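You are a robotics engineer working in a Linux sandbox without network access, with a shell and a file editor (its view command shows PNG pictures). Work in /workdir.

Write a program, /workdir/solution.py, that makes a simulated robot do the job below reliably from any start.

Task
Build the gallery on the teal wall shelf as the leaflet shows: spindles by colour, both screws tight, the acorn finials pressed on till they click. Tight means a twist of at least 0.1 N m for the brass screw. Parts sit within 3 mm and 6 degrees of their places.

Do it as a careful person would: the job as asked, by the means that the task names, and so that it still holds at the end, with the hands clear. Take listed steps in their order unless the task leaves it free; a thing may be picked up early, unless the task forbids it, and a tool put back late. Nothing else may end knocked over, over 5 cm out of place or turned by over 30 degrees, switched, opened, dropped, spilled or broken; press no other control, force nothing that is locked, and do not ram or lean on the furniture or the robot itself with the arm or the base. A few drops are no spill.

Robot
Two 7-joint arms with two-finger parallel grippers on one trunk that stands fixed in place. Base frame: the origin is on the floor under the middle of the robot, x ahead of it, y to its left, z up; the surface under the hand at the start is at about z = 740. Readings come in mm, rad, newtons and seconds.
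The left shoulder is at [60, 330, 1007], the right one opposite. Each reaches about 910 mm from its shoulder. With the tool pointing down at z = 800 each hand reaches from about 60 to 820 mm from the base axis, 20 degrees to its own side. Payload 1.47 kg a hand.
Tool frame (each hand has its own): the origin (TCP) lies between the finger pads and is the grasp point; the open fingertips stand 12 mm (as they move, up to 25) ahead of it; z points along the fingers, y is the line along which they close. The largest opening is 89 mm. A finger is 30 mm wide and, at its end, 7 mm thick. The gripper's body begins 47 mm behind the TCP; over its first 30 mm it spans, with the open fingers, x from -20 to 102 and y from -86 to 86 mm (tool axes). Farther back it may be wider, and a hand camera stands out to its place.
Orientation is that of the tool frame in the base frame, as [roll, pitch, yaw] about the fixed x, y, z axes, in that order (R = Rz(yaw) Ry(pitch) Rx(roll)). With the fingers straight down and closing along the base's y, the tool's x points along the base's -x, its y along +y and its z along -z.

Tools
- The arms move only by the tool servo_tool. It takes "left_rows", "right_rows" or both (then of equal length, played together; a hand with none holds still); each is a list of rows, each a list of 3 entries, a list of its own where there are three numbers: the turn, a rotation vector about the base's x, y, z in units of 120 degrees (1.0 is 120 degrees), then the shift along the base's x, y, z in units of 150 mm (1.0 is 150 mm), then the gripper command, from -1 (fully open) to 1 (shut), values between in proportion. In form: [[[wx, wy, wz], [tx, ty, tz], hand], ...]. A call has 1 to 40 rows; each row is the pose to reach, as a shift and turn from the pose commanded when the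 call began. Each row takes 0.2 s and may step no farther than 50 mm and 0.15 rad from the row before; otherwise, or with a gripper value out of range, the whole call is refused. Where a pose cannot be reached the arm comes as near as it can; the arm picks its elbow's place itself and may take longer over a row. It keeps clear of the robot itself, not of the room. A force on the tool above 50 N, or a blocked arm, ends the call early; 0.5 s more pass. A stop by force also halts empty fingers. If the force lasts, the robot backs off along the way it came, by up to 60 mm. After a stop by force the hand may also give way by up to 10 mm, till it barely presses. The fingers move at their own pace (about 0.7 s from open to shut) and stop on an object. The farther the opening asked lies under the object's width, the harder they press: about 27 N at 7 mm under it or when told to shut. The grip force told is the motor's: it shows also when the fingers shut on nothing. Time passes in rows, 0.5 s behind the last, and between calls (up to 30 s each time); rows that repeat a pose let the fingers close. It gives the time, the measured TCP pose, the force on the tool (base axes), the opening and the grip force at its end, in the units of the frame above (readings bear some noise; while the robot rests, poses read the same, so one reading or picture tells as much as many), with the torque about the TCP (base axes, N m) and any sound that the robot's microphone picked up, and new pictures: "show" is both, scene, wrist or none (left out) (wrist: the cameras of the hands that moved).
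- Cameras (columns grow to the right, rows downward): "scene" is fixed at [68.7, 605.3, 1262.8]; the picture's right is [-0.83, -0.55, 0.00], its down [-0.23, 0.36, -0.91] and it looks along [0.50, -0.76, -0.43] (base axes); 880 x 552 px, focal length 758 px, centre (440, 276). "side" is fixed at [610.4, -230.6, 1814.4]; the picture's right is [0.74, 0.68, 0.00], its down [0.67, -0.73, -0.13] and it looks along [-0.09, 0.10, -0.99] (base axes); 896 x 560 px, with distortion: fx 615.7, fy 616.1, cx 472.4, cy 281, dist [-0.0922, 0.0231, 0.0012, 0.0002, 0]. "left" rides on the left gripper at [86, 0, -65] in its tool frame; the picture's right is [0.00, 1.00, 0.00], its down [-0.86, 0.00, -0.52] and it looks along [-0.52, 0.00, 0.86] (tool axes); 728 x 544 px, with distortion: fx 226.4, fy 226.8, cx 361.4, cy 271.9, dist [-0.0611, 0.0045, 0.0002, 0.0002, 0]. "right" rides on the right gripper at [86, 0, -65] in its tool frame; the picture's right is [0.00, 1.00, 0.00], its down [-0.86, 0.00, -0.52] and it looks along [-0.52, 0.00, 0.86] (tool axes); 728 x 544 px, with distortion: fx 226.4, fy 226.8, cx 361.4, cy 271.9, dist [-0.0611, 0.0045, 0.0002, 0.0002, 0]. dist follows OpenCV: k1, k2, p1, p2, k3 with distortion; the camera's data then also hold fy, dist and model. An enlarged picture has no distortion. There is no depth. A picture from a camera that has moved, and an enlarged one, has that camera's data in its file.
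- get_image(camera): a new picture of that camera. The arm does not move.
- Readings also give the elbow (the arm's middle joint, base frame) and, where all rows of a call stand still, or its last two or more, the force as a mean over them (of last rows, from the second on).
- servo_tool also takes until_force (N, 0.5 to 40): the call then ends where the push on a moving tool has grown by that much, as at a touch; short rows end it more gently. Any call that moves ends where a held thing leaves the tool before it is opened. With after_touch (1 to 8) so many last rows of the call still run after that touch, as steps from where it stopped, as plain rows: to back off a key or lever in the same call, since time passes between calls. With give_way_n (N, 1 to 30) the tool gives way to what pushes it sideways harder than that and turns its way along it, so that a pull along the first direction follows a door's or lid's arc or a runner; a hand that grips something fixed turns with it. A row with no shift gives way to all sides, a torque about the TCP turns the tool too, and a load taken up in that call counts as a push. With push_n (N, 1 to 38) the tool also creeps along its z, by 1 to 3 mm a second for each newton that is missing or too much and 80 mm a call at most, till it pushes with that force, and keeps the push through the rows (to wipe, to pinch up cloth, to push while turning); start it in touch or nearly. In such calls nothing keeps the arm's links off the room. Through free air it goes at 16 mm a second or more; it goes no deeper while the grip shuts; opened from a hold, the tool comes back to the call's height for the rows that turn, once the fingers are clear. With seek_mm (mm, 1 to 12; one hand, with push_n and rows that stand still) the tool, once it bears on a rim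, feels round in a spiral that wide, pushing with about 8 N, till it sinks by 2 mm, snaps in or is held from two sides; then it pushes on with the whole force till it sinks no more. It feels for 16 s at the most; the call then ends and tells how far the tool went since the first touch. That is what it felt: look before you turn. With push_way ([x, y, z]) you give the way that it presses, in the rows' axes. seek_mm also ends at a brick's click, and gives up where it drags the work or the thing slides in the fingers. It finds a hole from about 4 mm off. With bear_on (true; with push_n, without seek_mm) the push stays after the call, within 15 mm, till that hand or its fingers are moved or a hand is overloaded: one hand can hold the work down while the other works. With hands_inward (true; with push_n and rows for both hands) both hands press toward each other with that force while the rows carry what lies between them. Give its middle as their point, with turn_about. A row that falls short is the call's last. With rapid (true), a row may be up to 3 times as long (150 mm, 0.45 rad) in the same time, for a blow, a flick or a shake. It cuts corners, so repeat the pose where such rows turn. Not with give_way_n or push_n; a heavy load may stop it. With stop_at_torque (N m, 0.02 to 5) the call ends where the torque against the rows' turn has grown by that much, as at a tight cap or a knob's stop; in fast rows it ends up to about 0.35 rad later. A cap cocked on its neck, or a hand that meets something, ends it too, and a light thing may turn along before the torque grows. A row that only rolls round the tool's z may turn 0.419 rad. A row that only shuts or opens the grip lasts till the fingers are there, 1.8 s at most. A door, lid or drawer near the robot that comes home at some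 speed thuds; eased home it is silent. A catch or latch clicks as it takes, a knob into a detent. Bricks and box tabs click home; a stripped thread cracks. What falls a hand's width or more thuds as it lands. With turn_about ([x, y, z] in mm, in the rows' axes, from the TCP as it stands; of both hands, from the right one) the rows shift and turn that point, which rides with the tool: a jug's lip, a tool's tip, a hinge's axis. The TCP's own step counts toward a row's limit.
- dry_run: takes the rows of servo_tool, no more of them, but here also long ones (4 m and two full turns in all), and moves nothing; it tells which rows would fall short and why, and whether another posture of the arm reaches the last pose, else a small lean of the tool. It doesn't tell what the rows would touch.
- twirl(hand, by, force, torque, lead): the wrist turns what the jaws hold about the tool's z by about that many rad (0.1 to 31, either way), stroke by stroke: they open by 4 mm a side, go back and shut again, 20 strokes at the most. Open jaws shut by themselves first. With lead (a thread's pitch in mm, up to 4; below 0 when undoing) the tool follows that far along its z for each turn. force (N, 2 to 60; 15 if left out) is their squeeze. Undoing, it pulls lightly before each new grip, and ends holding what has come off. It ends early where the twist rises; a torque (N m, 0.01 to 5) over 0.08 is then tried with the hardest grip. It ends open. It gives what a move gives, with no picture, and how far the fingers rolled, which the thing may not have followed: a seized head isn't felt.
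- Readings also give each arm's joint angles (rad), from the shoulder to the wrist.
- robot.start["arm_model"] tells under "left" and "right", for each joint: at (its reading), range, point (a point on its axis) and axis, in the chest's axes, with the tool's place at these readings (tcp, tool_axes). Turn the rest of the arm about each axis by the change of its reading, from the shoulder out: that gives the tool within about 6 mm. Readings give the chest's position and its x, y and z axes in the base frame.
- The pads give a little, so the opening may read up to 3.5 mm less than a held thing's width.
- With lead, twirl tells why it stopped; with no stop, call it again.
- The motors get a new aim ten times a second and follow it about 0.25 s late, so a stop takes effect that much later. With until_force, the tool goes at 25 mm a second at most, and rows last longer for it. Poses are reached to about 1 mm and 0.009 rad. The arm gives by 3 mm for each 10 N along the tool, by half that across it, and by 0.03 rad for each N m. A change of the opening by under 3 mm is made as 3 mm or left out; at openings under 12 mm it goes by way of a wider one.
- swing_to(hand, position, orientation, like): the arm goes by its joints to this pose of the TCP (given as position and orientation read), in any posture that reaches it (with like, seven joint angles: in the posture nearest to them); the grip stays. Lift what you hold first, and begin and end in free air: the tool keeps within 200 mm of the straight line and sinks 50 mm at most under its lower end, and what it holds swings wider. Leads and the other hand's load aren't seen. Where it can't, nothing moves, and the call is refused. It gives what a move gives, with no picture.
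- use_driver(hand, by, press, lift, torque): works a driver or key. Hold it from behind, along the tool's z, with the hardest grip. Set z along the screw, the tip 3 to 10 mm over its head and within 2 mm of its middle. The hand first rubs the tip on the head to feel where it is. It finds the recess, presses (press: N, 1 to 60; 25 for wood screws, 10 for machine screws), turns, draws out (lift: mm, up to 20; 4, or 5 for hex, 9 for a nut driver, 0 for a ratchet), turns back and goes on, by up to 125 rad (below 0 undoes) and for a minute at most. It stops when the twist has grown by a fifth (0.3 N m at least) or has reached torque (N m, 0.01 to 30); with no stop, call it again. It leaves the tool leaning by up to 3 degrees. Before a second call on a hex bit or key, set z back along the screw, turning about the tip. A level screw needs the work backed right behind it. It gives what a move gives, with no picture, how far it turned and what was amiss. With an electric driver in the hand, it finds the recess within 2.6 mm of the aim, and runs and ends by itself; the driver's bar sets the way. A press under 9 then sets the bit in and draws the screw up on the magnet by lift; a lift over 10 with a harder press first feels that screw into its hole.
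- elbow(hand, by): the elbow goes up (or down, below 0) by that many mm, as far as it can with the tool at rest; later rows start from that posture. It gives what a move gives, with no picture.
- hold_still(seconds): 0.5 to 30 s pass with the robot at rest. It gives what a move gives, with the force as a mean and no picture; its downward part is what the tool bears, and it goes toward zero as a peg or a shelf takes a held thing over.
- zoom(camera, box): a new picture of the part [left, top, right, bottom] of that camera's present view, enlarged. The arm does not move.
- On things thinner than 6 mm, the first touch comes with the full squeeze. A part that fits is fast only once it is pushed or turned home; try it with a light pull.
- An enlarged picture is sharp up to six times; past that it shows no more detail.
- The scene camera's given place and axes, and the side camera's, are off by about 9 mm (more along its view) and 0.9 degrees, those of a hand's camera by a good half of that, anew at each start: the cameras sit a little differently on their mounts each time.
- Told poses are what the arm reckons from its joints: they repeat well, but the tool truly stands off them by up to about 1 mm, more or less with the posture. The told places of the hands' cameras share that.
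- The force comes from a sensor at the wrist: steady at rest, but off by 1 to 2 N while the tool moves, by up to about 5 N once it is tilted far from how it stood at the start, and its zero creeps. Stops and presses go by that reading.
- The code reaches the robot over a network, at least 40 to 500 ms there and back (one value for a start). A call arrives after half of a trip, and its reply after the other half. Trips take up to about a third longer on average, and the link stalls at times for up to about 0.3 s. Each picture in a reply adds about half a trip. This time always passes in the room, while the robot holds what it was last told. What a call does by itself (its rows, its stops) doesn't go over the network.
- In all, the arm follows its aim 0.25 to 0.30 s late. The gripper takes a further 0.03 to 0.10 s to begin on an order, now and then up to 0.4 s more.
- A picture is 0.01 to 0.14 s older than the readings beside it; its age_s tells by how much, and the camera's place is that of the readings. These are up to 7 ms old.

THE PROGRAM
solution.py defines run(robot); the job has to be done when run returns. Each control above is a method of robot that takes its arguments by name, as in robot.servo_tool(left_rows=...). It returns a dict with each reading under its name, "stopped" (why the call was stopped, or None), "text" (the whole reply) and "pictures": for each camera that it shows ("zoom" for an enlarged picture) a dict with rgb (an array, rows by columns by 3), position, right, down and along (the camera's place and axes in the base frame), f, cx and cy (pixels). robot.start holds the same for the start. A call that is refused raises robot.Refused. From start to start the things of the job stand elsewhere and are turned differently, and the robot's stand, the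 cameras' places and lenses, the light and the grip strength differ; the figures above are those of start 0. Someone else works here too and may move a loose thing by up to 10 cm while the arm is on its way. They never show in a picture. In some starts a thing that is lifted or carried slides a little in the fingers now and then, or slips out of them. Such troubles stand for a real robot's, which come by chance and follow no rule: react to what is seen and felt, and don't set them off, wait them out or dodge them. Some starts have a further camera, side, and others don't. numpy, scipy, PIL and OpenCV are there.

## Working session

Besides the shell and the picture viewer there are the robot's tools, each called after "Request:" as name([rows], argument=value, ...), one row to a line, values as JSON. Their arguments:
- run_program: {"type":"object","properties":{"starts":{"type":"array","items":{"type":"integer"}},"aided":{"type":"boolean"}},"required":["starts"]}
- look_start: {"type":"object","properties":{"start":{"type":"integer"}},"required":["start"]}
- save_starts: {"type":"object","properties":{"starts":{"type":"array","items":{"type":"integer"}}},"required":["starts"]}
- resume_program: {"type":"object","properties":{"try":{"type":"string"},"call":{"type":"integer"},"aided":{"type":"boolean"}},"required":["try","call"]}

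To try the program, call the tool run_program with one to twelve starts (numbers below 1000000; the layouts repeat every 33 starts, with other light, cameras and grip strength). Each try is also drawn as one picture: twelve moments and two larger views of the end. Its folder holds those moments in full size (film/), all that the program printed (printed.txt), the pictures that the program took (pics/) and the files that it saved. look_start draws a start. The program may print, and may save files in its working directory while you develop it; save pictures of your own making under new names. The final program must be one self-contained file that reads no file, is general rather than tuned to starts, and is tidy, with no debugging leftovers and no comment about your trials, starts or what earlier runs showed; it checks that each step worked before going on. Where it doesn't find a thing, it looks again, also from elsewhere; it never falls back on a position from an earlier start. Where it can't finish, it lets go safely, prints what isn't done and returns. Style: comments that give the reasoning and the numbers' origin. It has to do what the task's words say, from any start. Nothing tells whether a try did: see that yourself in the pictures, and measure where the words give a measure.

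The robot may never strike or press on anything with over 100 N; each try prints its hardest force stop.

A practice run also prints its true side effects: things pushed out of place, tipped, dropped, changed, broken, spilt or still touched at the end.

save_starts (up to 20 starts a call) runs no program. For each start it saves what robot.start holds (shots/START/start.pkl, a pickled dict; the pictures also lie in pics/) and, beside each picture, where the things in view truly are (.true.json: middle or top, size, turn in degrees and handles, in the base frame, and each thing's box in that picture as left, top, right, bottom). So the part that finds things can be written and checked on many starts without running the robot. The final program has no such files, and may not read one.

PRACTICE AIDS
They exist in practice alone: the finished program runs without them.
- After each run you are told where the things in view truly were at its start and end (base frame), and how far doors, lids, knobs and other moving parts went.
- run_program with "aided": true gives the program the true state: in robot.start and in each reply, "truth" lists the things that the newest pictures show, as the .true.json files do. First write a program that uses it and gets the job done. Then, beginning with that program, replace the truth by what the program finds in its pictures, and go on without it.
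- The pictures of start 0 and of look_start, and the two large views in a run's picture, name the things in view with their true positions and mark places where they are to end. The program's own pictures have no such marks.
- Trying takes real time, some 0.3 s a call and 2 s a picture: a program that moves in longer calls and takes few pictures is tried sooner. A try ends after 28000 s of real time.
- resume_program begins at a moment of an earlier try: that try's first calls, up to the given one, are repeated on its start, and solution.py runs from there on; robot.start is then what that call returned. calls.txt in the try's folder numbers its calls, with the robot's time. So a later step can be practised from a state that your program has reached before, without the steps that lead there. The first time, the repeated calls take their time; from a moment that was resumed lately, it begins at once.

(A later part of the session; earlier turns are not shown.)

```bash
cd /workdir; sed -n 14,68p src/d_arm.py; cat src/e_calib.py
```

```text
class Mount:
    """One hand's calibration: its camera's error, the arm's against the other arm, and the colour gains."""

    def __init__(self, gains):
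        self.correction, self.offset, self.gains = np.eye(4), np.zeros(3), gains


_hand_points = {}


def hand_points(opening):
    """Points all over the hand (tool frame), and the gap that each is to keep from other things.

    The finger plates must work right down on a surface, so they are modelled closely, round corners
    and all; the rest is known less well and keeps more room.
    """
    key = round(opening)
    if key not in _hand_points:
        plates, links = finger_solids(opening)
        fine = plates.skin(4.1)
        corner = np.array([FINGER_HALF_WIDTH, finger_tip(opening)]) - FINGER_CORNER
        beyond = np.stack([np.abs(fine[:, 0]), fine[:, 2]], 1) - corner
        sharp = (beyond > 0).all(1)
        fine[sharp, 0] -= 0.3 * FINGER_CORNER * np.sign(fine[sharp, 0])
        fine[sharp, 2] -= 0.3 * FINGER_CORNER
        groups = [(fine, 0.0), (links.skin(8), 2.0), (HAND_BODY.skin(14), 5.0)]
        _hand_points[key] = (np.concatenate([g for g, _ in groups]),
                             np.concatenate([np.full(len(g), gap) for g, gap in groups]))
    return _hand_points[key]


def hand_room(pose, opening, solids):
    """How much room the hand has at this pose, beyond the gaps it should keep."""
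    points, gaps = hand_points(opening)
    near = solids.near(apply(pose, (20, 0, -90)), 190)
    return float((near.distance(apply(pose, points)) - gaps).min())


class Arm:
    """One arm: its kinematics, its moves and its camera. Poses are in the frame common to both arms."""

    def __init__(self, robot, name):
        self.robot, self.name = robot, name
        self.side = 1 if name == "left" else -1
        self.shoulder = np.array(robot.start["arm_model"][name]["point"][0]) + robot.start["chest position"]
        self.lens = robot.start["pictures"][name]
        self.mount = Mount(white_balance(self.lens["rgb"]))
        self.reading = robot.start
        self.aim = self.told_pose  # the pose last commanded, from which servo rows count
        self.grip = FULL_OPENING  # the opening last commanded
        self.load = np.zeros((0, 3))  # points of what the hand holds, in the tool frame
        self.camera = inverse(self.told_pose) @ camera_pose(self.lens)

    # ----- readings


# ---------------------------------------------------------------------------------------------
# Finding the shelf and calibrating on it
# ---------------------------------------------------------------------------------------------

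TEAL = (-0.73, 0.07, 0.0), (0.25, 0.2, 1.5)


def unknown_ground(top=TABLE_GUESS + 120):
    """Stands in for the table and all that is on it while nothing has been seen yet."""
    return box((250, 1500), (-1500, 1500), (top - 200, top))


def find_shelf(view):
    """A first pose of the shelf: the largest teal patch, then the best place for its edges there."""
    height = TABLE_GUESS + BOARD_THICKNESS + SHELF_HEIGHT
    plan = Plan([view], (view.eye[0] + 100, view.eye[1], height), 500, 4)
    patches = blobs(plan.likeness(TEAL) > 0.2)
    if not patches or len(patches[0]) * plan.step ** 2 < 15000:  # its top face is 35000 square mm
        return None
    (x, y), (a, b), angle = cv2.minAreaRect(plan.grid[tuple(patches[0].T)][:, :2].astype(np.float32))
    plan = Plan([view], (x, y, height), 290, 1.5)
    guesses = [frame(rz(angle * DEG + (a > b) * np.pi / 2 + flip + twist), (x, y, height)) @ frame(origin=(-32, 0, 0))
               for flip in (0, np.pi) for twist in np.arange(-6, 6.1, 1) * DEG]
    score, pose = plan.search(SHELF, guesses, 60, pieces=200)[0]
    return pose if score > 0.25 else None


def leaning_pose(arm, tip, back, solids):
    """The most upright pose, and its posture, whose z axis points at `tip` from `back` mm away."""
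    yaw = azimuth(tip - arm.shoulder)
    for tilt in np.arange(0, 41, 5) * DEG:
        axes = tool_axes(yaw, tilt)
        pose = frame(axes, tip - back * axes[:, 2])
        q, _ = arm.posture(pose)
        if q is not None and q[3] > STRETCHED + 0.3 and arm.link_room(q, solids) > 0:
            return pose, q
    raise Trouble(f"the shelf is out of the {arm.name} hand's reach")


def fingertip_height(pose, opening):
    """The height of the fingers' lowest point, for one pose or many."""
    x, y, z, height = np.moveaxis(pose[..., 2, :], -1, 0)
    sideways = (FINGER_HALF_WIDTH - FINGER_CORNER) * np.abs(x) + (opening / 2 + 7) * np.abs(y)
    return height + (finger_tip(opening) - FINGER_CORNER) * z - FINGER_CORNER - sideways


def sightings(views, shelf):
    """For each view that shows the shelf well: the view, points of the shelf's edges, and their pixels."""
    pivot, found = shelf[:3, 3], []
    guesses = [turned(shelf, twist * UP, pivot) @ frame(origin=(0, 0, lift))
               for twist in np.arange(-3, 3.1, 1) * DEG for lift in (-7, 0, 7)]
    for view in views:
        _, pose = Plan([view], pivot, 270, 1.2).search(SHELF, guesses, 35, pieces=200)[0]
        for reach in (4, 2):
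            pose = fit(SHELF, pose, [view], (10, 10, 10, 0.03, 0.03, 0.03), reach)
        share, length = agreement(SHELF, pose, [view])
        if share > 0.6 and length > 400:
            points = view.outline(SHELF, pose)[0][::5]
            found.append((view, apply(inverse(pose), points), view.project(points)))
    return found


def solve_mount(rolled, others, shelf):
    """Fits the camera's correction and the shelf's place to sightings of the shelf.

    The `rolled` ones differ by a roll of the hand only, so they share the arm's error. They leave
    two things open: the camera's place along the tool, which the shelf's given height settles, and
    its turn about the tool, which the `others` settle; each of those has an error of its own.
    """
    mount, pivot = rolled[0][0].mount, shelf[:3, 3]
    spread = np.r_[6, 6, 6, 0.012, 0.012, 0.012, 20, 20, 0.05, np.tile([0.7, 0.7, 0.7, 0.002, 0.002, 0.002], len(others))]

    def misfit(state):
        x = state * spread
        mount.correction = frame(turn(x[3:6]), x[:3])
        errors = np.vstack([np.zeros((len(rolled), 6)), x[9:].reshape(-1, 6)])
        pose, parts = placed(x), [state]
        for (view, points, pixels), error in zip(rolled + others, errors):
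            seen = view.project(apply(shifted(turned(pose, error[3:], view.eye), error[:3]), points))
            parts.append((seen - pixels).ravel() * 4 / np.sqrt(len(points)))  # a whole fit is good to 1/4 px
        return np.concatenate(parts)

    def placed(x):
        return shifted(turned(shelf, x[8] * UP, pivot), np.r_[x[6:8], 0])

    state = least_squares(misfit, np.zeros(len(spread))).x
    if np.sum(misfit(state) ** 2) > 400:
        raise Trouble("the calibration does not fit its own pictures")
    return placed(state * spread)


def calibrate(arm, shelf):
    """Calibrates a hand's camera on the shelf and gives the shelf's pose as this arm reckons it.

    Rolling the last joint alone swings the camera round the tool's axis and leaves the rest of the
    arm, and so its error, as it is. A touch with the fingertips adds the height.
    """
    ground = unknown_ground(shelf[2, 3] + 75)
    nearer_end = np.sign((arm.shoulder - shelf[:3, 3]) @ shelf[:3, 1])
    _, q = leaning_pose(arm, apply(shelf, (10, 66 * nearer_end, 0)), 150, ground)
    rolls, views = [-2.3, -0.77, 0.77, 2.3], []
    for roll in rolls[::1 if arm.joints[6] < 0 else -1]:
        q = np.r_[q[:6], roll]
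        pose = arm.forward(q)[0]
        arm.swing(pose, q) if views else arm.travel(pose, q, ground, margin=5)
        views.append(arm.look(apply(shelf, SHELF.points * (1.3, 1.15, 1))))
    rolled = sightings(views, shelf)
    if len(rolled) < 3:
        raise Trouble("the shelf was not seen well enough to calibrate on it")
    shelf = solve_mount(rolled, [], shelf)

    # Between the holes and the backboard the top face is flat, and no loose part can stand there.
    arm.grip = 20.0
    pose, q = leaning_pose(arm, apply(shelf, (28, 66 * nearer_end, 0)), 25, Solids())
    pose = shifted(pose, (shelf[2, 3] - fingertip_height(pose, arm.grip)) * UP)
    high, q = arm.raised(pose, q, pose[2, 3] + 110)
    arm.travel(high, q, ground, margin=5)
    arm.move(shifted(pose, 14 * UP))
    if not arm.line(shifted(pose, -14 * UP), 3, until_force=3):
        raise Trouble("the fingertips did not find the shelf's top")
    shelf = shifted(shelf, (fingertip_height(arm.pose, arm.opening) - shelf[2, 3]) * UP)
    arm.grip = FULL_OPENING
    arm.move(high)

    views = []
    for end in (-0.6 * nearer_end, nearer_end):
        arm.look_from_above(apply(shelf, (-20, 150 * end, 0)), 270, ground)
        views.append(arm.look(apply(shelf, SHELF.points * (1.2, 1.1, 1))))
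    return solve_mount(rolled, sightings(views, shelf), shelf)
```

```bash
cd /workdir; cat src/f_world.py
```

```text
# ---------------------------------------------------------------------------------------------
# What is where
# ---------------------------------------------------------------------------------------------

class Kind:
    """A sort of thing: its shape, its colour, how many there are, and how it can rest.

    `rests` gives in degrees each tilt, and the turn about the vertical after which it looks the same again.
    """

    def __init__(self, name, shape, colour, count, rests):
        self.name, self.shape, self.colour, self.count = name, shape, colour, count
        self.rests = [(tilt * DEG, period * DEG) for tilt, period in rests.items()]

    def resting(self, tilt, yaw, place):
        """The pose with the thing's middle over the place and its lowest point at the place's height."""
        pose = frame(rz(yaw) @ ry(tilt))
        middle, lowest = apply(pose, self.shape.middle), apply(pose, self.shape.points)[:, 2].min()
        return shifted(pose, place - np.r_[middle[:2], lowest])


# Colours are log tones after the white balance, as a middle and a spread, read off the parts under
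# many lights. The ferrule also rests aslant on the board's edge.
CREAM = (0.02, -0.11, 0.4), (0.08, 0.13, 0.27)
WHITE = (-0.02, 0.04, 0.4), (0.1, 0.15, 0.2)
FERRULES = Kind("ferrule", FERRULE, WHITE, 5, {0: 1, 90: 180, 37: 360})
POSTS = Kind("post", POST, CREAM, 2, {0: 90, 90: 360})
FINIALS = Kind("finial", FINIAL, CREAM, 2, {0: 1, 95: 360, 68: 360, 122: 360})
SCREWS = Kind("screw", SCREW, ((0.22, -1.0, 0), (0.17, 0.52, 9)), 2, {0: 1, 83: 360, 60: 360, 106: 360})
BLUE = Kind("blue spindle", SPINDLE, ((-0.12, 0.32, 0), (0.17, 0.19, 9)), 2, {0: 1, 90: 360})
ORANGE = Kind("orange spindle", SPINDLE, ((0.52, -0.35, 0), (0.16, 0.15, 9)), 2, {0: 1, 90: 360})
YELLOW = Kind("yellow spindle", SPINDLE, ((0.2, -0.92, 0), (0.13, 0.4, 9)), 1, {0: 1, 90: 360})
SMALL_KINDS = (POSTS, BLUE, ORANGE, YELLOW, FERRULES, FINIALS, SCREWS)
RAILS = Kind("rail", RAIL, ((0.28, -0.4, 0), (0.09, 0.14, 9)), 1, {0: 180})
DRIVERS = Kind("screwdriver", DRIVER, None, 1, {90: 360})
LEAFLETS = Kind("leaflet", LEAFLET, None, 1, {30: 360})
LONG_KINDS = (RAILS, DRIVERS, LEAFLETS)
POSSIBLE, SURE = 0.5, 2.0  # merits: a part well seen rates 3 to 7, chance likenesses in wood and shadow under 1.5
NUDGE = 120.0  # someone else may move a thing by 100 mm


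class Thing:
    def __init__(self, kind, pose):
        self.kind, self.shape, self.pose = kind, kind.shape, pose
        self.share = self.merit = 0.0  # how well the pictures bear it out
        self.seat = None  # where it has been built in
        self.set_aside = False  # whether it has been put down on a spare spot

    @property
    def middle(self):
        return apply(self.pose, self.shape.middle)

    @property
    def core(self):
        return apply(self.pose, self.shape.core)

    @property
    def top(self):
        return apply(self.pose, self.shape.points)[:, 2].max()

    @property
    def solids(self):
        return self.shape.solids.moved(self.pose)


class World:
    """The table, the board, the shelf and the things about them, as far as the pictures have shown them."""

    def __init__(self, shelf):
        self.shelf, self.board, self.things = shelf, None, []
        self.board_top = shelf[2, 3] - SHELF_HEIGHT
        self.table = self.board_top - BOARD_THICKNESS

    @property
    def fixed(self):
        table = box((250, 1500), (-1500, 1500), (self.table - 200, self.table))
        return table + BOARD.solids.moved(self.board) + SHELF.solids.moved(self.shelf)

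    def solids(self, *without):
        return sum((thing.solids for thing in self.things if thing not in without), self.fixed)

    def loose(self, kind):
        return [thing for thing in self.things if thing.kind is kind and thing.seat is None]

    def beyond_board(self, point):
        """How far outside the board's edge the point lies; below 0 over the board."""
        return float((np.abs(apply(inverse(self.board), point)[:2]) - BOARD.high[:2]).max())

    def floors(self, kind, tilt, point):
        """The heights on which a thing with its middle about there could rest at that tilt."""
        beyond, slack = self.beyond_board(point), 0.7 * kind.shape.radius
        if abs(np.sin(2 * tilt)) > 0.4:  # aslant: leaning on the board's edge, its lower end on the table
            return [self.table] if -slack < beyond < 2 * slack else []
        if tilt == 0 and kind.shape is SPINDLE:  # it hangs in its rack by the collar
            return [self.board_top + 1.2] * (beyond < 0)
        floors = [self.table] * (beyond > -slack) + [self.board_top] * (beyond < slack)
        if tilt > 0 or kind.shape in (FERRULE, FINIAL):  # the others stand only in the holes of blocks and shelf
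            fixed = self.fixed
            over = (np.abs(fixed.local(point[None])[:, 0, :2]) < fixed.halves[:, :2]).all(1)
            tops = (fixed.poses[:, 2, 3] + fixed.halves[:, 2])[over]
            floors += [top for top in tops if self.board_top + 5 < top < self.board_top + 30]
        return floors

    def can_rest(self, thing):
        """Whether the pose is a possible one: not inside the board, nor hanging in the air beside it."""
        points = apply(thing.pose, thing.shape.points)
        if points[:, 2].min() > self.table + 5:
            return self.beyond_board(thing.middle) < 4
        gap = BOARD.solids.moved(self.board).distance(points).min()
        aslant = abs(thing.pose[2, 2] * np.linalg.norm(thing.pose[2, :2])) > 0.2
        return -3.5 < gap < (3.5 if aslant else np.inf)

    @staticmethod
    def spread(thing):
        """How far a first guess at a resting thing may be off: little in height and tilt, unless it leans."""
        aslant = abs(thing.pose[2, 2] * np.linalg.norm(thing.pose[2, :2])) > 0.2 and thing.kind is not LEAFLETS
        return (4, 4, 0.6, 0.1, 0.1, 0.3) if aslant else (4, 4, 0.15, 0.005, 0.005, 0.3)

    def find_board(self, views):
        centre = shifted(self.shelf, -SHELF_HEIGHT * UP)
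        guesses = [centre @ frame(rz(yaw), (0, 0, -BOARD_THICKNESS)) for yaw in np.arange(-10, 10.1, 0.5) * DEG]
        _, pose = Plan(views, centre[:3, 3], 560, 3).search(BOARD, guesses, 100, pieces=200)[0]
        for reach in (5, 2):
            pose = fit(BOARD, pose, views, (5, 5, 0.01, 1e-4, 1e-4, 0.02), reach)
        if agreement(BOARD, pose, views, tolerance=1.5)[0] < 0.4:
            raise Trouble("the board was not seen")
        self.board = pose

    def judge(self, thing, views, reach=2.5):
        """Fits the thing to the views and rates it by how much of its outline fits and by its colour."""
        others = self.solids(thing).near(thing.middle, thing.shape.radius + 100)
        thing.pose = fit(thing.shape, thing.pose, views, self.spread(thing), reach, others=others)
        thing.share, length = agreement(thing.shape, thing.pose, views, others, tolerance=0.5)
        colour = max(self.colour_fit(thing.kind, thing.pose, views, others), 0)
        thing.merit = max(thing.share - 0.45, 0) * np.sqrt(min(length, 150)) * colour ** 0.7
        log_thing(thing, length, colour)
        return thing

    @staticmethod
    def colour_fit(kind, pose, views, others):
        """How well the thing has its colour, less a penalty where that colour goes on beyond its outline."""
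        if kind.colour is None:
            return 1.0
        core, fits = apply(pose, kind.shape.core), []
        for view in views:
            shown = core[view.shows(core) & ~(view.hand + others).hide(core, view.eye)]
            if len(shown) > 3:
                inside = likeness(sample(view.tone, view.project(shown)[None])[0], kind.colour)
                pixels = view.project(apply(pose, kind.shape.points))
                ways = rz(np.arange(32) * np.pi / 16)[:, :2, 0]
                halo = pixels[(pixels @ ways.T).argmax(0)] + 3 * view.scale(core[0]) * ways
                halo = np.vstack([halo + share * (np.roll(halo, 1, 0) - halo) for share in (0, 0.25, 0.5, 0.75)])
                lengths = np.tile(np.linalg.norm(halo[:32] - np.roll(halo[:32], 1, 0), axis=1), 4)
                outside = np.average(likeness(sample(view.tone, halo[None])[0], kind.colour), weights=lengths)
                fits.append(np.percentile(inside, 65) - 2 * outside)
        return max(fits, default=0.0)

    def seeds(self, view, kind):
        """Pixels about which the picture has a patch of this kind's colour."""
        scale = view.f / (view.eye[2] - self.board_top)
        patch = cv2.GaussianBlur(likeness(view.tone, kind.colour), (0, 0), 3 * scale)
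        peaks = (patch >= cv2.dilate(patch, np.ones((int(20 * scale),) * 2))) & (patch > 0.27)
        return np.argwhere(peaks)[:, ::-1].astype(float)

    def identify(self, view, pixel, kinds):
        """The thing of one of these kinds that best explains the picture about that pixel, if any does."""
        trials = []
        for kind in kinds:
            shape, radius = kind.shape, 0.8 * kind.shape.radius
            for tilt, period in kind.rests:
                rise = apply(kind.resting(tilt, 0, np.zeros(3)), shape.middle)[2]
                for floor in self.floors(kind, tilt, view.onto(pixel[None], self.board_top + rise)[0]):
                    centre = view.onto(pixel[None], floor + rise)[0]
                    plan = Plan([view], centre, radius + 1.3 * shape.radius, 1.0)
                    if plan.strength.max((1, 2)).min() < 0.3:  # every part has clear edges in most directions
                        continue
                    first = kind.resting(tilt, 0, centre - rise * UP)
                    guesses = [turned(first, yaw * UP, centre) for yaw in np.arange(0, period, 4 / min(shape.radius, 30))]
                    found = [(score, Thing(kind, pose)) for score, pose in plan.search(shape, guesses, radius, kind.colour)]
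                    found = [(score, thing) for score, thing in found[:12] if score > 0.15 and self.can_rest(thing)]
                    other_way = [f for f in found if f[1].pose[:2, 2] @ found[0][1].pose[:2, 2] < 0]
                    trials += found[:1] + other_way[:1]
        judged = [self.judge(thing, [view]) for _, thing in sorted(trials, key=lambda trial: -trial[0])[:6]]
        return max(filter(self.can_rest, judged), key=lambda thing: thing.merit, default=None)

    def find_small(self, views, doubtful=()):
        """Adds the small things that the views show and that are not known for sure yet."""
        seeds = []
        for view, kind in itertools.product(views, SMALL_KINDS):
            pixels = self.seeds(view, kind)
            for pixel, point in zip(pixels, view.onto(pixels, self.board_top)):
                seeds.append((angle_between(view.eye - point, UP), view, pixel, point, kind))
        tried, doubtful = [], list(doubtful)
        for _, view, pixel, point, kind in sorted(seeds, key=lambda seed: seed[0]):  # steep sights first
            known = sum((thing.solids.grown(3) for thing in self.things), view.hand)
            if known.hide(point[None] - 5 * unit(view.eye - point), view.eye)[0]:
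                continue
            if any(other is view and np.linalg.norm(point - place) < 8 for other, place in tried):
                continue
            tried.append((view, point))
            near = {seed[4].colour for seed in seeds if seed[1] is view and np.linalg.norm(seed[3] - point) < 12}
            if near & {CREAM, WHITE}:  # the light can make either look like the other
                near |= {CREAM, WHITE}
            thing = self.identify(view, pixel, [k for k in SMALL_KINDS if k.colour in near])
            if thing is not None and thing.merit > POSSIBLE and self.has_room_for(thing):
                (self.things if thing.merit > SURE else doubtful).append(thing)
        for thing in sorted(doubtful, key=lambda thing: -thing.merit):
            if sum(other.kind is thing.kind for other in self.things) < thing.kind.count and self.has_room_for(thing):
                self.things.append(thing)

    def has_room_for(self, thing):
        return all((other.solids.distance(thing.core) < 0).mean() < 0.15 for other in self.things)

    def find_long(self, kind, views, centre, radius):
        """Looks for one of the long things within the radius of that place; it replaces the one known."""
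        floor = self.table if kind is LEAFLETS else self.board_top
        place = np.r_[centre[:2], floor]
        (tilt, period), = kind.rests
        yaws = np.arange(0, period, 3.5 / kind.shape.radius)
        if kind is LEAFLETS:  # it faces the robot, and the board's long edges must not pass for its foot
            plan = Plan(views, place, radius + kind.shape.radius, 2.5, BOARD.solids.moved(self.board).grown(8))
            yaws = yaws[yaws < np.pi / 2] - np.pi / 4
        else:
            plan = Plan(views, place + 16 * UP, radius + kind.shape.radius, 2.5)
        found = plan.search(kind.shape, [kind.resting(tilt, yaw, place) for yaw in yaws], radius, kind.colour)
        old = self.loose(kind)
        self.things = [thing for thing in self.things if thing not in old]
        best = max((self.judge(self.judge(Thing(kind, pose), views, 5), views) for _, pose in found[:3]),
                   key=lambda thing: thing.share)
        self.things += [best] if best.share > 0.5 else old

    def in_sight(self, thing, view):
        """The share of the thing that lies in the picture with nothing known in front of it."""
        core = thing.core[self.fixed.distance(thing.core) > 0]
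        return float((view.shows(core, 12) & ~(view.hand + self.solids(thing)).hide(core, view.eye)).mean())

    def observe(self, views):
        """Checks the loose things that these views take in, and adds what is new in them."""
        doubtful = []
        for thing in [thing for thing in self.things if thing.seat is None]:
            sights = [self.in_sight(thing, view) for view in views]
            if thing.kind in LONG_KINDS:
                if max(sights) > 0.3 and self.judge(thing, views).share < 0.5:
                    self.find_long(thing.kind, views, thing.middle, NUDGE)
            elif max(sights) > 0.85 and self.judge(thing, [views[np.argmax(sights)]], 4).merit < SURE:
                self.things.remove(thing)
                doubtful += [thing] if thing.merit > POSSIBLE else []
        self.find_small(views, doubtful)
```

```bash
cd /workdir; cat src/g_plan.py
```

```text
# ---------------------------------------------------------------------------------------------
# Choosing hand and grip
# ---------------------------------------------------------------------------------------------

class Hold:
    """A grip across a part's axis: `width` lies between the pads along the stretch `zone` of that axis.

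    `faces` lists in degrees the turns about the axis that give the same grip; a turned part has any.
    """

    def __init__(self, width, zone, faces=None, price=0.0):
        self.width, self.zone, self.price = width, zone, price
        self.faces = None if faces is None else np.array(faces) * DEG

    def bases(self, shape, pose):
        """The frames from which `grips` count, one for each way round that the part can be taken."""
        level = np.arctan2(pose[2, 1], pose[2, 0] + 1e-3)
        spins = level + np.arange(24) * 15 * DEG if self.faces is None else self.faces
        return [pose @ frame(rz(spin)) for spin in spins]

    def squared(self, shape, held):
        """The part's pose in the tool frame once the pads have centred it and laid it flat against them."""
        centre = apply(held, np.mean(self.zone) * UP)
        across = unit(held[1, :3] * (1, 1, 0)) if self.faces is None else np.round(held[1, :3])
        across = held[:3, :3] @ across
        held = turned(held, unit(np.cross(across, EY)) * angle_between(across, EY), centre)
        return shifted(held, -centre[1] * EY)

    @functools.lru_cache(None)
    def grips(self, lean):
        """The costs and tool poses of the grips with the fingers at this lean to the axis, cheapest first."""
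        axes, tip = tool_axes(0, lean), finger_tip(self.width)
        across, along = (v.ravel() for v in np.meshgrid(np.arange(-18, 18.1, 1.5), np.arange(-8, 24.1, 0.75)))
        poses = np.tile(frame(axes), (len(across), 1, 1))
        poses[:, :3, 3] = np.mean(self.zone) * UP - np.stack([across, 0 * across, tip - along], 1) @ axes.T
        x, _, z = ((np.linspace(*self.zone, 12)[:, None] * UP - poses[:, None, :3, 3]) @ axes).T
        depth = np.minimum(FINGER_HALF_WIDTH - np.abs(x), np.minimum(tip - z, z - tip + PAD_LENGTH))
        # The part should lie well inside the pads, but not so deep that the hand is in its way.
        costs = self.price + 3 * (1 - np.clip(depth / 5, 0, 1).mean(0)) + 0.015 * np.abs(across) + 0.01 * np.abs(along - 14)
        firm = np.flatnonzero(((depth > 2).mean(0) > 0.1) & (depth.max(0) > 2.5))
        firm = firm[costs[firm].argsort()]
        return costs[firm], poses[firm]


class EndHold(Hold):
    """A grip on both ends of a lying part, for where a wall leaves no room at its side."""

    def bases(self, shape, pose):
        yaws = azimuth(pose[:3, 2]) + np.array([0.5, -0.5]) * np.pi
        return [frame(rz(yaw), apply(pose, shape.middle)) for yaw in yaws if abs(pose[2, 2]) < 0.2]

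    def squared(self, shape, held):
        return shifted(held, -apply(held, shape.middle)[1] * EY)


# The first hold of each part is the one in which it is built in; the others only serve to move it.
HOLDS = {
    POST: [Hold(22, (58, 85), faces=(0, 90, 180, 270)), Hold(22, (20, 80), faces=(0, 90, 180, 270))],
    FERRULE: [Hold(22, (0, FERRULE_HEIGHT)), EndHold(FERRULE_HEIGHT, (-4, 8), price=2)],
    SPINDLE: [Hold(18, (44, 52))],
    RAIL: [Hold(24, (0, RAIL_HEIGHT), faces=(90, 270))],
    SCREW: [Hold(11, (SHANK, 25.3)), EndHold(SCREW_LENGTH, (0, 1.5), price=2)],
    FINIAL: [Hold(21.2, (0, 8.7)), EndHold(29, (-3, 0), price=1)]}
# The tilts in degrees at which each can be put down. A ferrule let go at under 57 tips onto its face.
LAID_DOWN = {POST: [90], FERRULE: [0, 35, 90], SPINDLE: [90], RAIL: [0], SCREW: [83], FINIAL: [0, 95]}
LEANS = np.array([0, 15, 30, 45, 60, 68, 75, 90, 105, -15, -30]) * DEG
SLACK = 4.0  # a side, when the fingers let go


class Seat:
    """A part's place. `entry` is how far over its end position its foot meets the rim; a bare spot has none."""

    def __init__(self, kind, pose, entry=0.0):
        self.kind, self.pose, self.entry = kind, pose, entry
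        # The finial's rim is the screw's head, which is narrower than the fingers stand apart.
        self.floor = apply(pose, kind.shape.points)[:, 2].min() + entry * (kind is not FINIALS)
        self.rim = pose[:3, 3] + entry * UP
        self.thing = None


class Errand:
    """One part's way: the hand, the tool's poses and postures at both ends, and the opening to come with."""

    def __init__(self, arm, thing, hold, cost, pick, place):
        self.arm, self.thing, self.hold, self.cost = arm, thing, hold, cost
        self.pick, self.q_pick, self.opening = pick
        self.seat, self.place, self.q_place = place


def widened(solids, margin):
    """Grown sideways only, since the fingers have to come close to what a thing rests on."""
    level = np.sqrt(1 - np.minimum(solids.poses[:, 2, :3] ** 2, 1))
    return Solids(solids.poses, solids.halves + margin * level, solids.drums)


def ways_to_hold(arm, hold, shape, poses, lean, skew, near=None):
    """The bases of the part at these poses that the arm reaches, each with its cost and its pose's index."""
    found = []
    for index, pose in enumerate(poses):
        for base in hold.bases(shape, pose):
            tool = base @ hold.grips(lean)[1][0]
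            # The fingers must close nearly level and not point up, and the camera must not be slung under them.
            if abs(tool[2, 1]) < skew and tool[2, 2] < 0.3 and tool[2, 0] > -0.72:
                tilt = np.arctan2(tool[2, 0], -tool[2, 2])
                cost = arm.posture(tool, near, pull=0.06)[1] + max(0.5 * tilt, -1.2 * tilt) + 4 * abs(tool[2, 1])
                found.append((cost, base, index))
    return sorted((way for way in found if way[0] < np.inf), key=lambda way: way[0])


def reachable(arm, pose, solids):
    """A posture for the pose from which the hand can also go straight up, or None."""
    q, _ = arm.posture(pose)
    if q is not None and arm.link_room(q, solids) > 0 and arm.follow(pose, shifted(pose, 60 * UP), q) is not None:
        return q
    return None


def first_clear(poses, opening, solids):
    """The index of the first pose at which the hand has room, or None."""
    points, gaps = hand_points(opening)
    solids, left = solids.near(apply(poses[0], (20, 0, -90)), 220), np.arange(len(poses))
    while len(left):
        room = solids.distance(apply(poses[left[0]], points)) - gaps
        worst = room.argmin()
        if room[worst] > 0.8:
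            return left[0]
        # The same point of the hand rules out most of the other poses at little cost.
        left = left[solids.distance(poses[left, :3, :3] @ points[worst] + poses[left, :3, 3]) - gaps[worst] > 0.81]
    return None


def hidden_share(arm, tool, points, solids):
    """How many of the points other things hide from the camera while the hand is just above this pose."""
    hidden = solids.hide(points[solids.distance(points) > 0], arm.eye_pose(tool)[:3, 3] + 5 * UP)
    return hidden.sum() / max(len(hidden), 1)


def best_pick(arm, thing, width, costs, grips, ways, solids):
    """The cheapest grip that has room: its cost, the grip, and the tool's pose, posture and opening."""
    best = np.inf, None, None
    for crowding, gap, margin in ((0, 6, 5), (0.7, 4, 2.5), (2, 2.5, 1)):
        around = widened(solids, margin) + thing.solids
        for base_cost, base, _ in ways:
            within = base_cost + crowding + costs < best[0]
            i = first_clear(base @ grips[within], width + 2 * gap, around) if within.any() else None
            q = None if i is None else reachable(arm, base @ grips[i], solids)
            if q is not None:
                pose = base @ grips[i]
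                cost = base_cost + crowding + costs[i] + 2 * hidden_share(arm, pose, thing.core, solids)
                best = min(best, (cost, grips[i], (pose, q, width + 2 * gap)), key=lambda option: option[0])
    return best


def best_place(arm, seats, width, grip, ways, solids):
    """The cheapest way to bring that grip to one of the seats: its cost, and the seat, pose and posture."""
    best = np.inf, None
    for crowding, margin in ((0, 5), (0.7, 2)):
        around = widened(solids, margin)
        for base_cost, base, index in ways:
            seat, pose = seats[index], base @ grip
            if base_cost + crowding < best[0] and hand_room(pose, width + 2 * SLACK, around) > 0.8:
                q, lift = reachable(arm, pose, solids), (seat.entry + 3) * UP
                sights = np.vstack([apply(seat.pose, seat.kind.shape.core) + lift, seat.rim + UP + circle(11, 24)])
                hidden = hidden_share(arm, shifted(pose, lift), sights, solids)
                if q is not None and base_cost + crowding + 5 * hidden < best[0]:
                    best = base_cost + crowding + 5 * hidden, (seat, pose, q)
    return best


def plan_errand(arms, thing, holds, seats, solids):
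    """The cheapest way to take the thing to one of the seats in one grip, or None."""
    shape, options, best = thing.shape, [], None
    poses = [thing.pose] + [thing.pose @ frame(ry(np.pi), FERRULE_HEIGHT * UP)] * (shape is FERRULE)  # either end up
    plumb = np.round(angle_between(thing.pose[:3, 2], UP) / DEG) * DEG  # the lean with the fingers straight down
    for arm, hold, lean in itertools.product(arms, holds, {*LEANS, plumb}):
        picks = ways_to_hold(arm, hold, shape, poses, lean, 0.3, arm.joints)
        places = ways_to_hold(arm, hold, shape, [seat.pose for seat in seats], lean, 0.1) if picks else []
        if places:
            costs, grips = hold.grips(lean)
            _, base, index = places[0]
            high = fingertip_height(base @ grips, hold.width) > seats[index].floor + 1.3
            if high.any():
                options.append((picks[0][0] + costs[high][0] + places[0][0], arm, hold, costs[high], grips[high], picks, places))
    for least, arm, hold, costs, grips, picks, places in sorted(options, key=lambda option: option[0]):
        if best is not None and least > best.cost:
            break
        pick_cost, grip, pick = best_pick(arm, thing, hold.width, costs, grips, picks, solids)
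        if pick is not None:
            place_cost, place = best_place(arm, seats, hold.width, grip, places, solids)
            if place is not None and (best is None or pick_cost + place_cost < best.cost):
                best = Errand(arm, thing, hold, pick_cost + place_cost, pick, place)
    return best


def spare_seats(world, thing):
    """Poses on a free spot of the board, near the robot, where the thing can be put down and taken anew."""
    grid = np.stack(np.meshgrid(np.arange(-125, 126, 25), np.arange(-350, 351, 25), [BOARD_THICKNESS]), -1)
    spots = apply(world.board, grid.reshape(-1, 3))
    solids = world.solids(thing)
    room = solids.distances(spots + 8 * UP)[solids.poses[:, 2, 3] > world.board_top].min(0) - thing.shape.radius
    spot = spots[(np.linalg.norm(spots[:, :2] - (480, 0), axis=1) / 100 + np.maximum(50 - room, 0) / 8).argmin()]
    return [[Seat(thing.kind, thing.kind.resting(tilt * DEG, yaw, spot))
             for yaw in (np.arange(12) * 30 * DEG if tilt > 0 or thing.shape is RAIL else [0])]
            for tilt in LAID_DOWN[thing.shape]]


def plan(arms, thing, seats, world):
    """An errand to one of the seats or, if no good grip serves at both ends, to a spare spot on the way."""
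    solids = world.solids(thing)
    direct = plan_errand(arms, thing, HOLDS[thing.shape][:1], seats, solids)
    if direct is not None and (direct.cost < 6.5 or thing.set_aside):
        return direct
    found = [direct]
    for spots in spare_seats(world, thing):
        errand = plan_errand(arms, thing, HOLDS[thing.shape], spots, solids)
        if errand is not None:
            errand.cost += 2.5 + 4 * (thing.shape is FERRULE) * (1 - errand.seat.pose[2, 2])  # on its side it may roll
            found.append(errand)
    return min(filter(None, found), key=lambda errand: errand.cost, default=None)


def leaflet_steps(shelf):
    """The seats in the leaflet's order; within one step the order is free."""
    row, ends = PITCH * np.arange(-2, 3), (-POST_Y, POST_Y)
    post_top = POST_LENGTH - TENON
    rail_top = post_top + RAIL_HEIGHT

    def seats(kinds, ys, z, entry):
        return [Seat(kind, shelf @ frame(origin=(0, y, z)), entry) for kind, y in zip(itertools.cycle(kinds), ys)]

    return [seats([POSTS], ends, -TENON, TENON),
            seats([FERRULES], row, -RECESS, RECESS),
            seats([BLUE, ORANGE, YELLOW, ORANGE], row, FERRULE_HEIGHT - RECESS - SPINDLE_PIN, SPINDLE_PIN),
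            seats([RAILS], [0], post_top, 7),
            seats([SCREWS], ends, post_top, RAIL_HEIGHT),
            seats([FINIALS], ends, rail_top, SCREW_LENGTH - SHANK)]
```

```bash
cd /workdir; cat src/h_job.py; cat dev/hooks.py dev/main.py dev/lg.sh
```

```text
# ---------------------------------------------------------------------------------------------
# The job
# ---------------------------------------------------------------------------------------------

ALONG_X = np.array([-20, 0, 20, 160, 180, 200]) * DEG  # hand yaws that lay the picture's long side along the board


def tool_for(seat_pose, shape, held, tool):
    """The pose nearest to `tool` that has the held part at the seat."""
    part = tool @ held
    axis = np.cross(part[:3, 2], seat_pose[:3, 2])
    part = turned(part, unit(axis) * angle_between(part[:3, 2], seat_pose[:3, 2]), part[:3, 3])
    if shape.profile is None:
        period = 2 * np.pi / len(HOLDS[shape][0].faces)
        twist = azimuth((inverse(part) @ seat_pose)[:, 0])
        part = part @ frame(rz((twist + period / 2) % period - period / 2))
    return frame(part[:3, :3], seat_pose[:3, 3]) @ inverse(held)


def furthest_move(shape, a, b):
    """How far the part's outline lies apart at two poses; a turned part may spin."""
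    points = shape.points * ((1, 1, 1) if shape.profile is None else (0, 0, 1))
    return float(np.linalg.norm(apply(a, points) - apply(b, points), axis=1).max())


class Job:
    def __init__(self, robot):
        self.left, self.right = self.arms = [Arm(robot, "left"), Arm(robot, "right")]
        self.world, self.steps = None, []

    # ----- getting to know the place

    def survey(self, arm, solids):
        """Four pictures from above that cover this arm's half of the board and the table around it."""
        views = []
        for x, y in ((-110, 70), (90, 70), (90, 340), (-110, 340)):
            centre = apply(self.world.shelf, (x, arm.side * y, -SHELF_HEIGHT))
            arm.look_from_above(centre, 340, solids, yaws=ALONG_X)
            views.append(arm.look_at(centre, 175))
        arm.park(solids)
        return views

    def get_ready(self):
        ground = unknown_ground()
        self.left.park(ground)
        self.right.look_from_above(np.array([520, -80, 770.0]), 370, ground, yaws=ALONG_X)
        shelf = find_shelf(self.right.look_at(np.array([560, -80, 770.0]), 420))
        self.world = world = World(calibrate(self.right, shelf))
        views = self.survey(self.right, ground)
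        self.left.mount.offset = world.shelf[:3, 3] - calibrate(self.left, world.shelf)[:3, 3]
        views += self.survey(self.left, ground)
        world.find_board(views)
        world.find_long(RAILS, views, world.shelf[:3, 3], 400)
        world.find_long(DRIVERS, views, world.shelf[:3, 3], 400)
        world.find_long(LEAFLETS, views, apply(world.shelf, (330, 0, 0)), 200)
        world.find_small(views)
        self.steps = leaflet_steps(world.shelf)

    def make_way_for(self, arm):
        (self.left if arm is self.right else self.right).park(self.world.solids())

    # ----- taking a part

    def inspect(self, errand):
        """Looks at the errand's part from above, where it may have been moved; gives it and a close picture."""
        arm, world, place = errand.arm, self.world, errand.thing.middle
        arm.look_from_above(place, 210, world.solids(), near=errand.q_pick)
        world.observe([arm.look_at(place, NUDGE)])
        thing = min(world.loose(errand.thing.kind), key=lambda t: np.linalg.norm(t.middle - place), default=None)
        if thing is None or np.linalg.norm(thing.middle - place) > 30:
            raise Trouble(f"the {errand.thing.kind.name} is not where it was")
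        thing.set_aside = errand.thing.set_aside
        view = arm.look_at(thing.middle, thing.shape.radius + 10)
        world.judge(thing, [view])
        log('inspect', thing.kind.name, thing.middle, thing.pose[:3, 2], np.array(thing.debug), 'moved', thing.middle - place)
        return thing, view

    def approach(self, arm, thing, seats, from_above):
        """Brings the open fingers over the part and measures it from there; gives the errand to go by."""
        world = self.world
        for _ in range(3):
            errand = plan([arm], thing, seats, world)
            if errand is None:
                raise Trouble(f"no grip on the {thing.kind.name} has room")
            log('plan', arm.name, type(errand.hold).__name__, '%.1f' % errand.cost, errand.pick[:3, 3], yt(errand.pick), errand.opening, '->', errand.seat.pose[:3, 3], yt(errand.place))
            above = shifted(errand.pick, (thing.top + 15 - fingertip_height(errand.pick, errand.opening)) * UP)
            arm.set_grip(errand.opening)
            arm.travel(above, arm.posture(above, errand.q_pick, pull=2)[0], world.solids())
            view, before = arm.look_at(thing.middle, thing.shape.radius + 10), thing.pose
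            others = world.solids(thing).near(thing.middle, 150)
            thing.pose = fit(thing.shape, before, [from_above, view], (2, 2, 0.7, 0.05, 0.05, 0.1), others=others)
            share = agreement(thing.shape, thing.pose, [view], others, 0.6)
            log('approach', thing.middle, thing.pose[:3, 2], share, furthest_move(thing.shape, before, thing.pose))
            if share[0] < 0.5:
                raise Trouble(f"the {thing.kind.name} is not under the fingers")
            if furthest_move(thing.shape, before, thing.pose) < 2:
                break
        errand.pick = shifted(errand.pick, (thing.middle - apply(before, thing.shape.middle)) * (1, 1, 0))
        return errand

    def pick(self, errand):
        """Takes the part and lifts it clear; gives its pose in the tool frame."""
        arm, thing, above = errand.arm, errand.thing, errand.arm.aimed
        if arm.line(errand.pick, 8, until_force=4):
            if arm.pose[2, 3] - errand.pick[2, 3] > 2.5:
                arm.move(above)
                raise Trouble(f"the fingers met something at the {thing.kind.name}")
            arm.move(shifted(arm.aimed, 0.7 * UP))
        arm.set_grip(0)
        if abs(arm.opening - errand.hold.width) > 3:
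            arm.set_grip(errand.opening)
            arm.move(above)
            raise Trouble(f"the fingers did not get the {thing.kind.name}")
        held = inverse(arm.pose) @ thing.pose
        if (errand.place @ held)[:3, 2] @ errand.seat.pose[:3, 2] < 0:  # a ferrule goes in either end up
            held = held @ frame(ry(np.pi), FERRULE_HEIGHT * UP)
        log('picked', held[:3, 3], held[:3, 2], arm.value('wrist_force'))
        held = errand.hold.squared(thing.shape, held)
        arm.load = apply(held, thing.shape.points)
        self.world.things.remove(thing)
        arm.move(shifted(arm.aimed, 40 * UP), 10)
        return held

    # ----- putting it in

    def measure_held(self, view, shape, held, slides, others=Solids()):
        """The held part's pose in the tool frame; `slides` are the ways, in that frame, that it may have slid."""
        tool, found = view.tool, []
        for slide in [np.zeros(3)] + [way * (1, 0, 1) * far for way in slides for far in (2, 4, 6, 8, 10)]:
            pose = fit(shape, tool @ shifted(held, slide), [view], (0.7, 0.4, 0.7, 0.01, 0.03, 0.01), axes=tool[:3, :3], others=others)
            found.append((agreement(shape, pose, [view], others)[0] - 0.04 * slide.any(), pose))
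        share, pose = max(found, key=lambda f: f[0])
        log('held', np.array([f[0] for f in found]), apply(inverse(tool) @ pose, shape.middle) - apply(held, shape.middle), turn_between(held, inverse(tool) @ pose) / DEG)
        return inverse(tool) @ pose

    def measure_seat(self, view, seat, hiding):
        """The seat's pose as this picture shows it, from what the part will touch there."""
        built = [(SHELF, self.world.shelf)] + [(t.shape, t.pose) for t in self.world.things if t.seat is not None]
        points = apply(seat.pose, seat.kind.shape.points)
        touched = [shape.solids.moved(pose).distance(points).min() < 2 for shape, pose in built]
        others = sum((shape.solids.moved(pose) for (shape, pose), it in zip(built, touched) if not it), hiding)
        group = Group(list(itertools.compress(built, touched)))
        error = fit(group, np.eye(4), [view], (1.5, 1.5, 0.4, 0.002, 0.002, 0.004), others=others, pivot=seat.rim)
        log('seat', np.array(agreement(group, error, [view], others)), apply(error, seat.rim) - seat.rim, turn_between(np.eye(4), error) * 1e3)
        return error @ seat.pose

    def let_go(self, errand, pose):
        arm, thing = errand.arm, errand.thing
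        arm.set_grip(errand.hold.width + 2 * SLACK)
        arm.load, thing.pose = np.zeros((0, 3)), pose
        self.world.things.append(thing)
        arm.move(shifted(arm.aimed, (thing.top + 15 - fingertip_height(arm.pose, arm.opening)) * UP), 15)

    def set_aside(self, errand, held):
        arm = errand.arm
        over = shifted(errand.place, 25 * UP)
        arm.travel(over, arm.posture(over, errand.q_place, pull=2)[0], self.world.solids())
        arm.line(shifted(errand.place, -1 * UP), 5, until_force=3)
        errand.thing.set_aside = True
        self.let_go(errand, arm.pose @ held)

    def insert(self, errand, held):
        arm, seat, shape = errand.arm, errand.seat, errand.thing.shape
        goal = tool_for(seat.pose, shape, held, errand.place)
        # The rail would hide all that it goes on, so it first halts in front of its seat.
        over = shifted(goal, (seat.entry + 20) * UP - 40 * self.world.shelf[:3, 0] * (shape is RAIL))
        arm.travel(over, arm.posture(over, errand.q_place, pull=2)[0], self.world.solids())
        slides = [-errand.pick[2, :3]] + [-goal[2, :3]] * (angle_between(errand.pick[2, :3], goal[2, :3]) > 0.3)

        def look():
            return arm.look(np.vstack([apply(arm.pose @ held, shape.points), seat.rim + circle(30, 8)]))

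        for attempt in range(3):
            for gap in (4, 2):
                view = look()
                log('settled', arm.pose[:3, 3] - arm.aimed[:3, 3], turn_between(arm.aimed, arm.pose) * 1e3)
                held = self.measure_held(view, shape, held, slides)
                if shape is not RAIL or (attempt, gap) == (0, 4):
                    seen = self.measure_seat(view, seat, shape.solids.grown(0.5).moved(view.tool @ held))
                goal = tool_for(seen, shape, held, goal)
                arm.move(shifted(goal, (seat.entry + gap) * UP), 6)
            force = {FINIAL: 22, SCREW: 6, FERRULE: 6}.get(shape, 12)
            arm.line(shifted(goal, -(2 + 0.4 * force) * UP), 3, until_force=force, **EXPERIMENT.get(shape, {}))
            view = look()
            before = (arm.pose @ held)[:3, 3] - seen[:3, 3]
            held = self.measure_held(view, shape, held, [goal[2, :3]], self.world.solids().near(seat.rim, 100))
            log('INSERTED', seat.kind.name, before, (arm.pose @ held)[:3, 3] - seen[:3, 3], arm.value('wrist_force'))
            if (arm.pose @ held)[2, 3] - seen[2, 3] < 1.8:
                break
            arm.move(shifted(arm.aimed, (seen[2, 3] + seat.entry + 4 - (arm.pose @ held)[2, 3]) * UP), 6)
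        else:
            raise Trouble("it does not go in")
        seat.thing, errand.thing.seat = errand.thing, seat
        self.let_go(errand, seat.pose)
        arm.look_at(seat.rim, 50)

    def tighten(self, seat):
        world, head = self.world, seat.rim
        arm = min(self.arms, key=lambda arm: np.linalg.norm(arm.shoulder - head))
        self.make_way_for(arm)
        solids, options = world.solids(seat.thing), []
        for lean, yaw in itertools.product(np.arange(0, 8.1, 1) * DEG, azimuth(world.shelf[:3, 0]) + np.arange(4) * np.pi / 2):
            axes = turn(lean * unit(np.cross(head - arm.shoulder, UP))) @ tool_axes(yaw)
            pose = frame(axes, head - finger_tip(19) * axes[:, 2])
            q, cost = arm.posture(shifted(pose, 8 * UP))
            if q is not None and q[3] > STRETCHED + 0.15:
                options.append((cost + 60 * lean + 0.3 * abs(q[6]), pose, q))
        _, pose, q = min(options, key=lambda option: option[0])
        arm.set_grip(19)
        over, q = arm.raised(pose, q, pose[2, 3] + 20)
        arm.travel(over, q, world.solids())
        view = arm.look_at(head, 30)
        finial_seat = Seat(FINIALS, frame(origin=head), 5)
        seen = self.measure_seat(view, finial_seat, Solids())
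        pose = shifted(pose, seen[:3, 3] - head)
        arm.move(shifted(pose, 12 * UP))
        arm.line(shifted(pose, -5 * UP), 2, until_force=2.5)
        log('touch', arm.pose[:3, 3] - pose[:3, 3])
        pose = shifted(pose, (arm.pose[2, 3] - pose[2, 3]) * UP)
        arm.move(shifted(pose, 6 * UP))
        arm.call("twirl", hand=arm.name, by=25, lead=1.0, torque=0.15)
        log(arm.reading["text"].split("\n")[-3:], [k for k in arm.reading if not k.startswith(("left", "right"))])
        arm.aim = arm.told_pose
        arm.look_at(head, 30)
        for _ in range(4):
            arm.move(frame(arm.aimed[:3, :3], pose[:3, 3] + 1.0 * UP))
            arm.call("twirl", hand=arm.name, by=12, lead=0.02, torque=0.15)
            log(arm.reading["text"].split("\n")[-3:])
            arm.aim = arm.told_pose
            arm.look_at(head, 30)
        arm.move(shifted(arm.aimed, 25 * UP))
        arm.look_at(head, 30)
        seat.pose = seat.thing.pose = shifted(seat.pose, -6 * UP)

    def fetch(self, seats):
        """Brings one part to one of these seats, or a step nearer to it."""
        world, errands = self.world, []
        for kind in dict.fromkeys(seat.kind for seat in seats):
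            for thing in world.loose(kind):
                errands.append(plan(self.arms, thing, [seat for seat in seats if seat.kind is kind], world))
        errand = min(filter(None, errands), key=lambda e: e.cost - 3 * e.thing.set_aside, default=None)
        if errand is None:
            raise Trouble("no part in reach")
        self.make_way_for(errand.arm)
        thing, view = self.inspect(errand)
        errand = self.approach(errand.arm, thing, [seat for seat in seats if seat.kind is thing.kind], view)
        held = self.pick(errand)
        if errand.seat.entry:
            self.insert(errand, held)
        else:
            self.set_aside(errand, held)

    def build(self):
        for step in self.steps:
            troubles = 0
            while any(seat.thing is None for seat in step):
                checkpoint(self)
                try:
                    self.fetch([seat for seat in step if seat.thing is None])
                except Trouble as trouble:
                    log('TROUBLE', trouble)
                    troubles += 1
                    if troubles > 2 or any(len(arm.load) for arm in self.arms):
                        raise
            for seat in step:
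                if seat.kind is SCREWS and not getattr(seat, 'done', False):
                    checkpoint(self)
                    self.tighten(seat)
                    seat.done = True
        checkpoint(self)
import pickle as _pk, time as _time
_LOG=open('log.txt','w',buffering=1);_N=[0];_CALLS=[0];_ROBOT=[None];_T=[0.];_TRUTH=[None]
np.set_printoptions(precision=2,suppress=True,linewidth=200)
def log(*a): print(f'[{_CALLS[0]:3d} {_T[0]:6.1f}]',*a,file=_LOG)
_vi=View.__init__
def _view_init(self,picture,arm):
    _vi(self,picture,arm);self.n=_N[0];_N[0]+=1
    pic={k:v for k,v in picture.items() if k!='rgb'}
    _pk.dump(dict(jpg=cv2.imencode('.webp',picture['rgb'],[cv2.IMWRITE_WEBP_QUALITY,101])[1],pic=pic,name=arm.name,tool=arm.told_pose,opening=arm.opening,correction=arm.mount.correction,offset=arm.mount.offset,gains=arm.mount.gains,camera=arm.camera,truth=arm.reading.get('truth'),call=_CALLS[0]),open(f'v{self.n:03d}.pkl','wb'))
    log('view',self.n,arm.name,'f',round(self.f))
View.__init__=_view_init
_call=Arm.call
def _logged_call(self,control,**a):
    _CALLS[0]+=1;c0=_time.process_time()
    try: r=_call(self,control,**a)
    except Trouble as e:
        log('  REFUSED',control,e);raise
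    _T[0]=r['t'];_TRUTH[0]=r.get('truth',_TRUTH[0])
    if control not in('zoom','hold_still'):
        R=self.told_pose
        rows=a.get(self.name+'_rows')
        extra=[l for l in r['text'].split('\n') if not l.startswith(('t:','left_','right_','chest','left joints','right joints','stopped'))]
        if len(extra)>4: extra=extra[-4:]
        log('  ',self.name[0],control,len(rows) if rows else '',{k:v for k,v in a.items() if k not in('hand','position','orientation','like','left_rows','right_rows')} or '','p',self.pose[:3,3].round(1),'yaw %.0f tilt %.0f'%(azimuth(np.cross(R[:3,1],-UP))/DEG,np.arctan2(R[2,0],-R[2,2])/DEG),'w',self.opening,self.value('grasp_force'),'F',self.value('wrist_force'),'T',self.value('ft_torque'),'q',self.joints,(r['stopped'] or '')[:90],extra or '')
    return r
Arm.call=_logged_call
def yt(p): return 'yaw %.0f tilt %.0f'%(azimuth(np.cross(p[:3,1],-UP))/DEG,np.arctan2(p[2,0],-p[2,2])/DEG)
def checkpoint(job):
    w=job.world;seats=[s for st in job.steps for s in st]
    d=dict(shelf=w.shelf,board=w.board,things=[(t.kind.name,t.pose,t.merit,t.set_aside,seats.index(t.seat) if t.seat else None) for t in w.things],
      arms=[(a.mount.correction,a.mount.offset,a.mount.gains,a.aim,a.grip,a.lens,a.camera,a.shoulder) for a in job.arms],calls=_CALLS[0],n=_N[0],extra=[getattr(s,'done',False) for s in seats])
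    _pk.dump(d,open(f'cp{_CALLS[0]:04d}.pkl','wb'));log('CHECKPOINT',_CALLS[0],sum(s.thing is not None for s in seats),'cpu %.0f'%_time.process_time())
def restore(robot,f):
    d=_pk.load(open(f,'rb'));job=Job.__new__(Job);job.arms=[]
    for name,v in zip(('left','right'),d['arms']):
        a=Arm.__new__(Arm);a.robot,a.name,a.side=robot,name,1 if name=='left' else -1
        a.mount=Mount(v[2]);a.mount.correction,a.mount.offset=v[:2];a.aim,a.grip,a.lens,a.camera,a.shoulder=v[3:];a.load=np.zeros((0,3));a.reading={};job.arms.append(a)
    job.left,job.right=job.arms;job.world=w=World(d['shelf']);w.board=d['board'];job.steps=leaflet_steps(w.shelf);seats=[s for st in job.steps for s in st]
    K={k.name:k for k in SMALL_KINDS+LONG_KINDS}
    for n,p,m,sa,si in d['things']:
        t=Thing(K[n],p);t.merit,t.set_aside=m,sa;w.things.append(t)
        if si is not None: t.seat=seats[si];t.seat.thing=t
    for s,x in zip(seats,d['extra']): s.done=x
    _CALLS[0]=d['calls'];_N[0]=d['n']
    for a in job.arms: a.call('hold_still',seconds=0.5)
    return job
def log_thing(t,length,colour): t.debug=t.share,length,colour
EXPERIMENT={}
def run(robot):
    job=Job(robot)
    if int(abs(robot.start['left_position'][0])*10)%2: EXPERIMENT.update({SPINDLE:dict(give_way_n=3),POST:dict(give_way_n=3)})
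    log('EXP',len(EXPERIMENT))
    try:
        job.get_ready();job.build()
    except Trouble as t:
        log('FAILED',t);print('FAILED',t)
#!/bin/bash
# lg.sh RUN FROMCALL [TOCALL] [all]
awk -v a=${2:-0} -v b=${3:-99999} '{s=substr($0,2);n=s+0; if(substr($0,1,1)=="["&&n>=a&&n<=b)print}' /workdir/runs/$1/log.txt | sed 's/ q \[[^]]*\]//; s/np.float64//g; s/  */ /g; s/\[ /[/g; s/\(\.[0-9][0-9]\)[0-9][0-9]*/\1/g; s/stopped in row \([0-9]*\) ([a-z]* hand): /STOP\1 /; s/the force on the tool changed by.*/force/; s/servo_tool/sv/; s/^\[\([0-9]*\) [0-9.]*\]/\1/' | if [ -z "$4" ]; then grep -v -E " sv [0-9]+ p.*\] *$|swing_to.*\] *$| view [0-9]"; else cat; fi | cut -c1-${W:-220}
```

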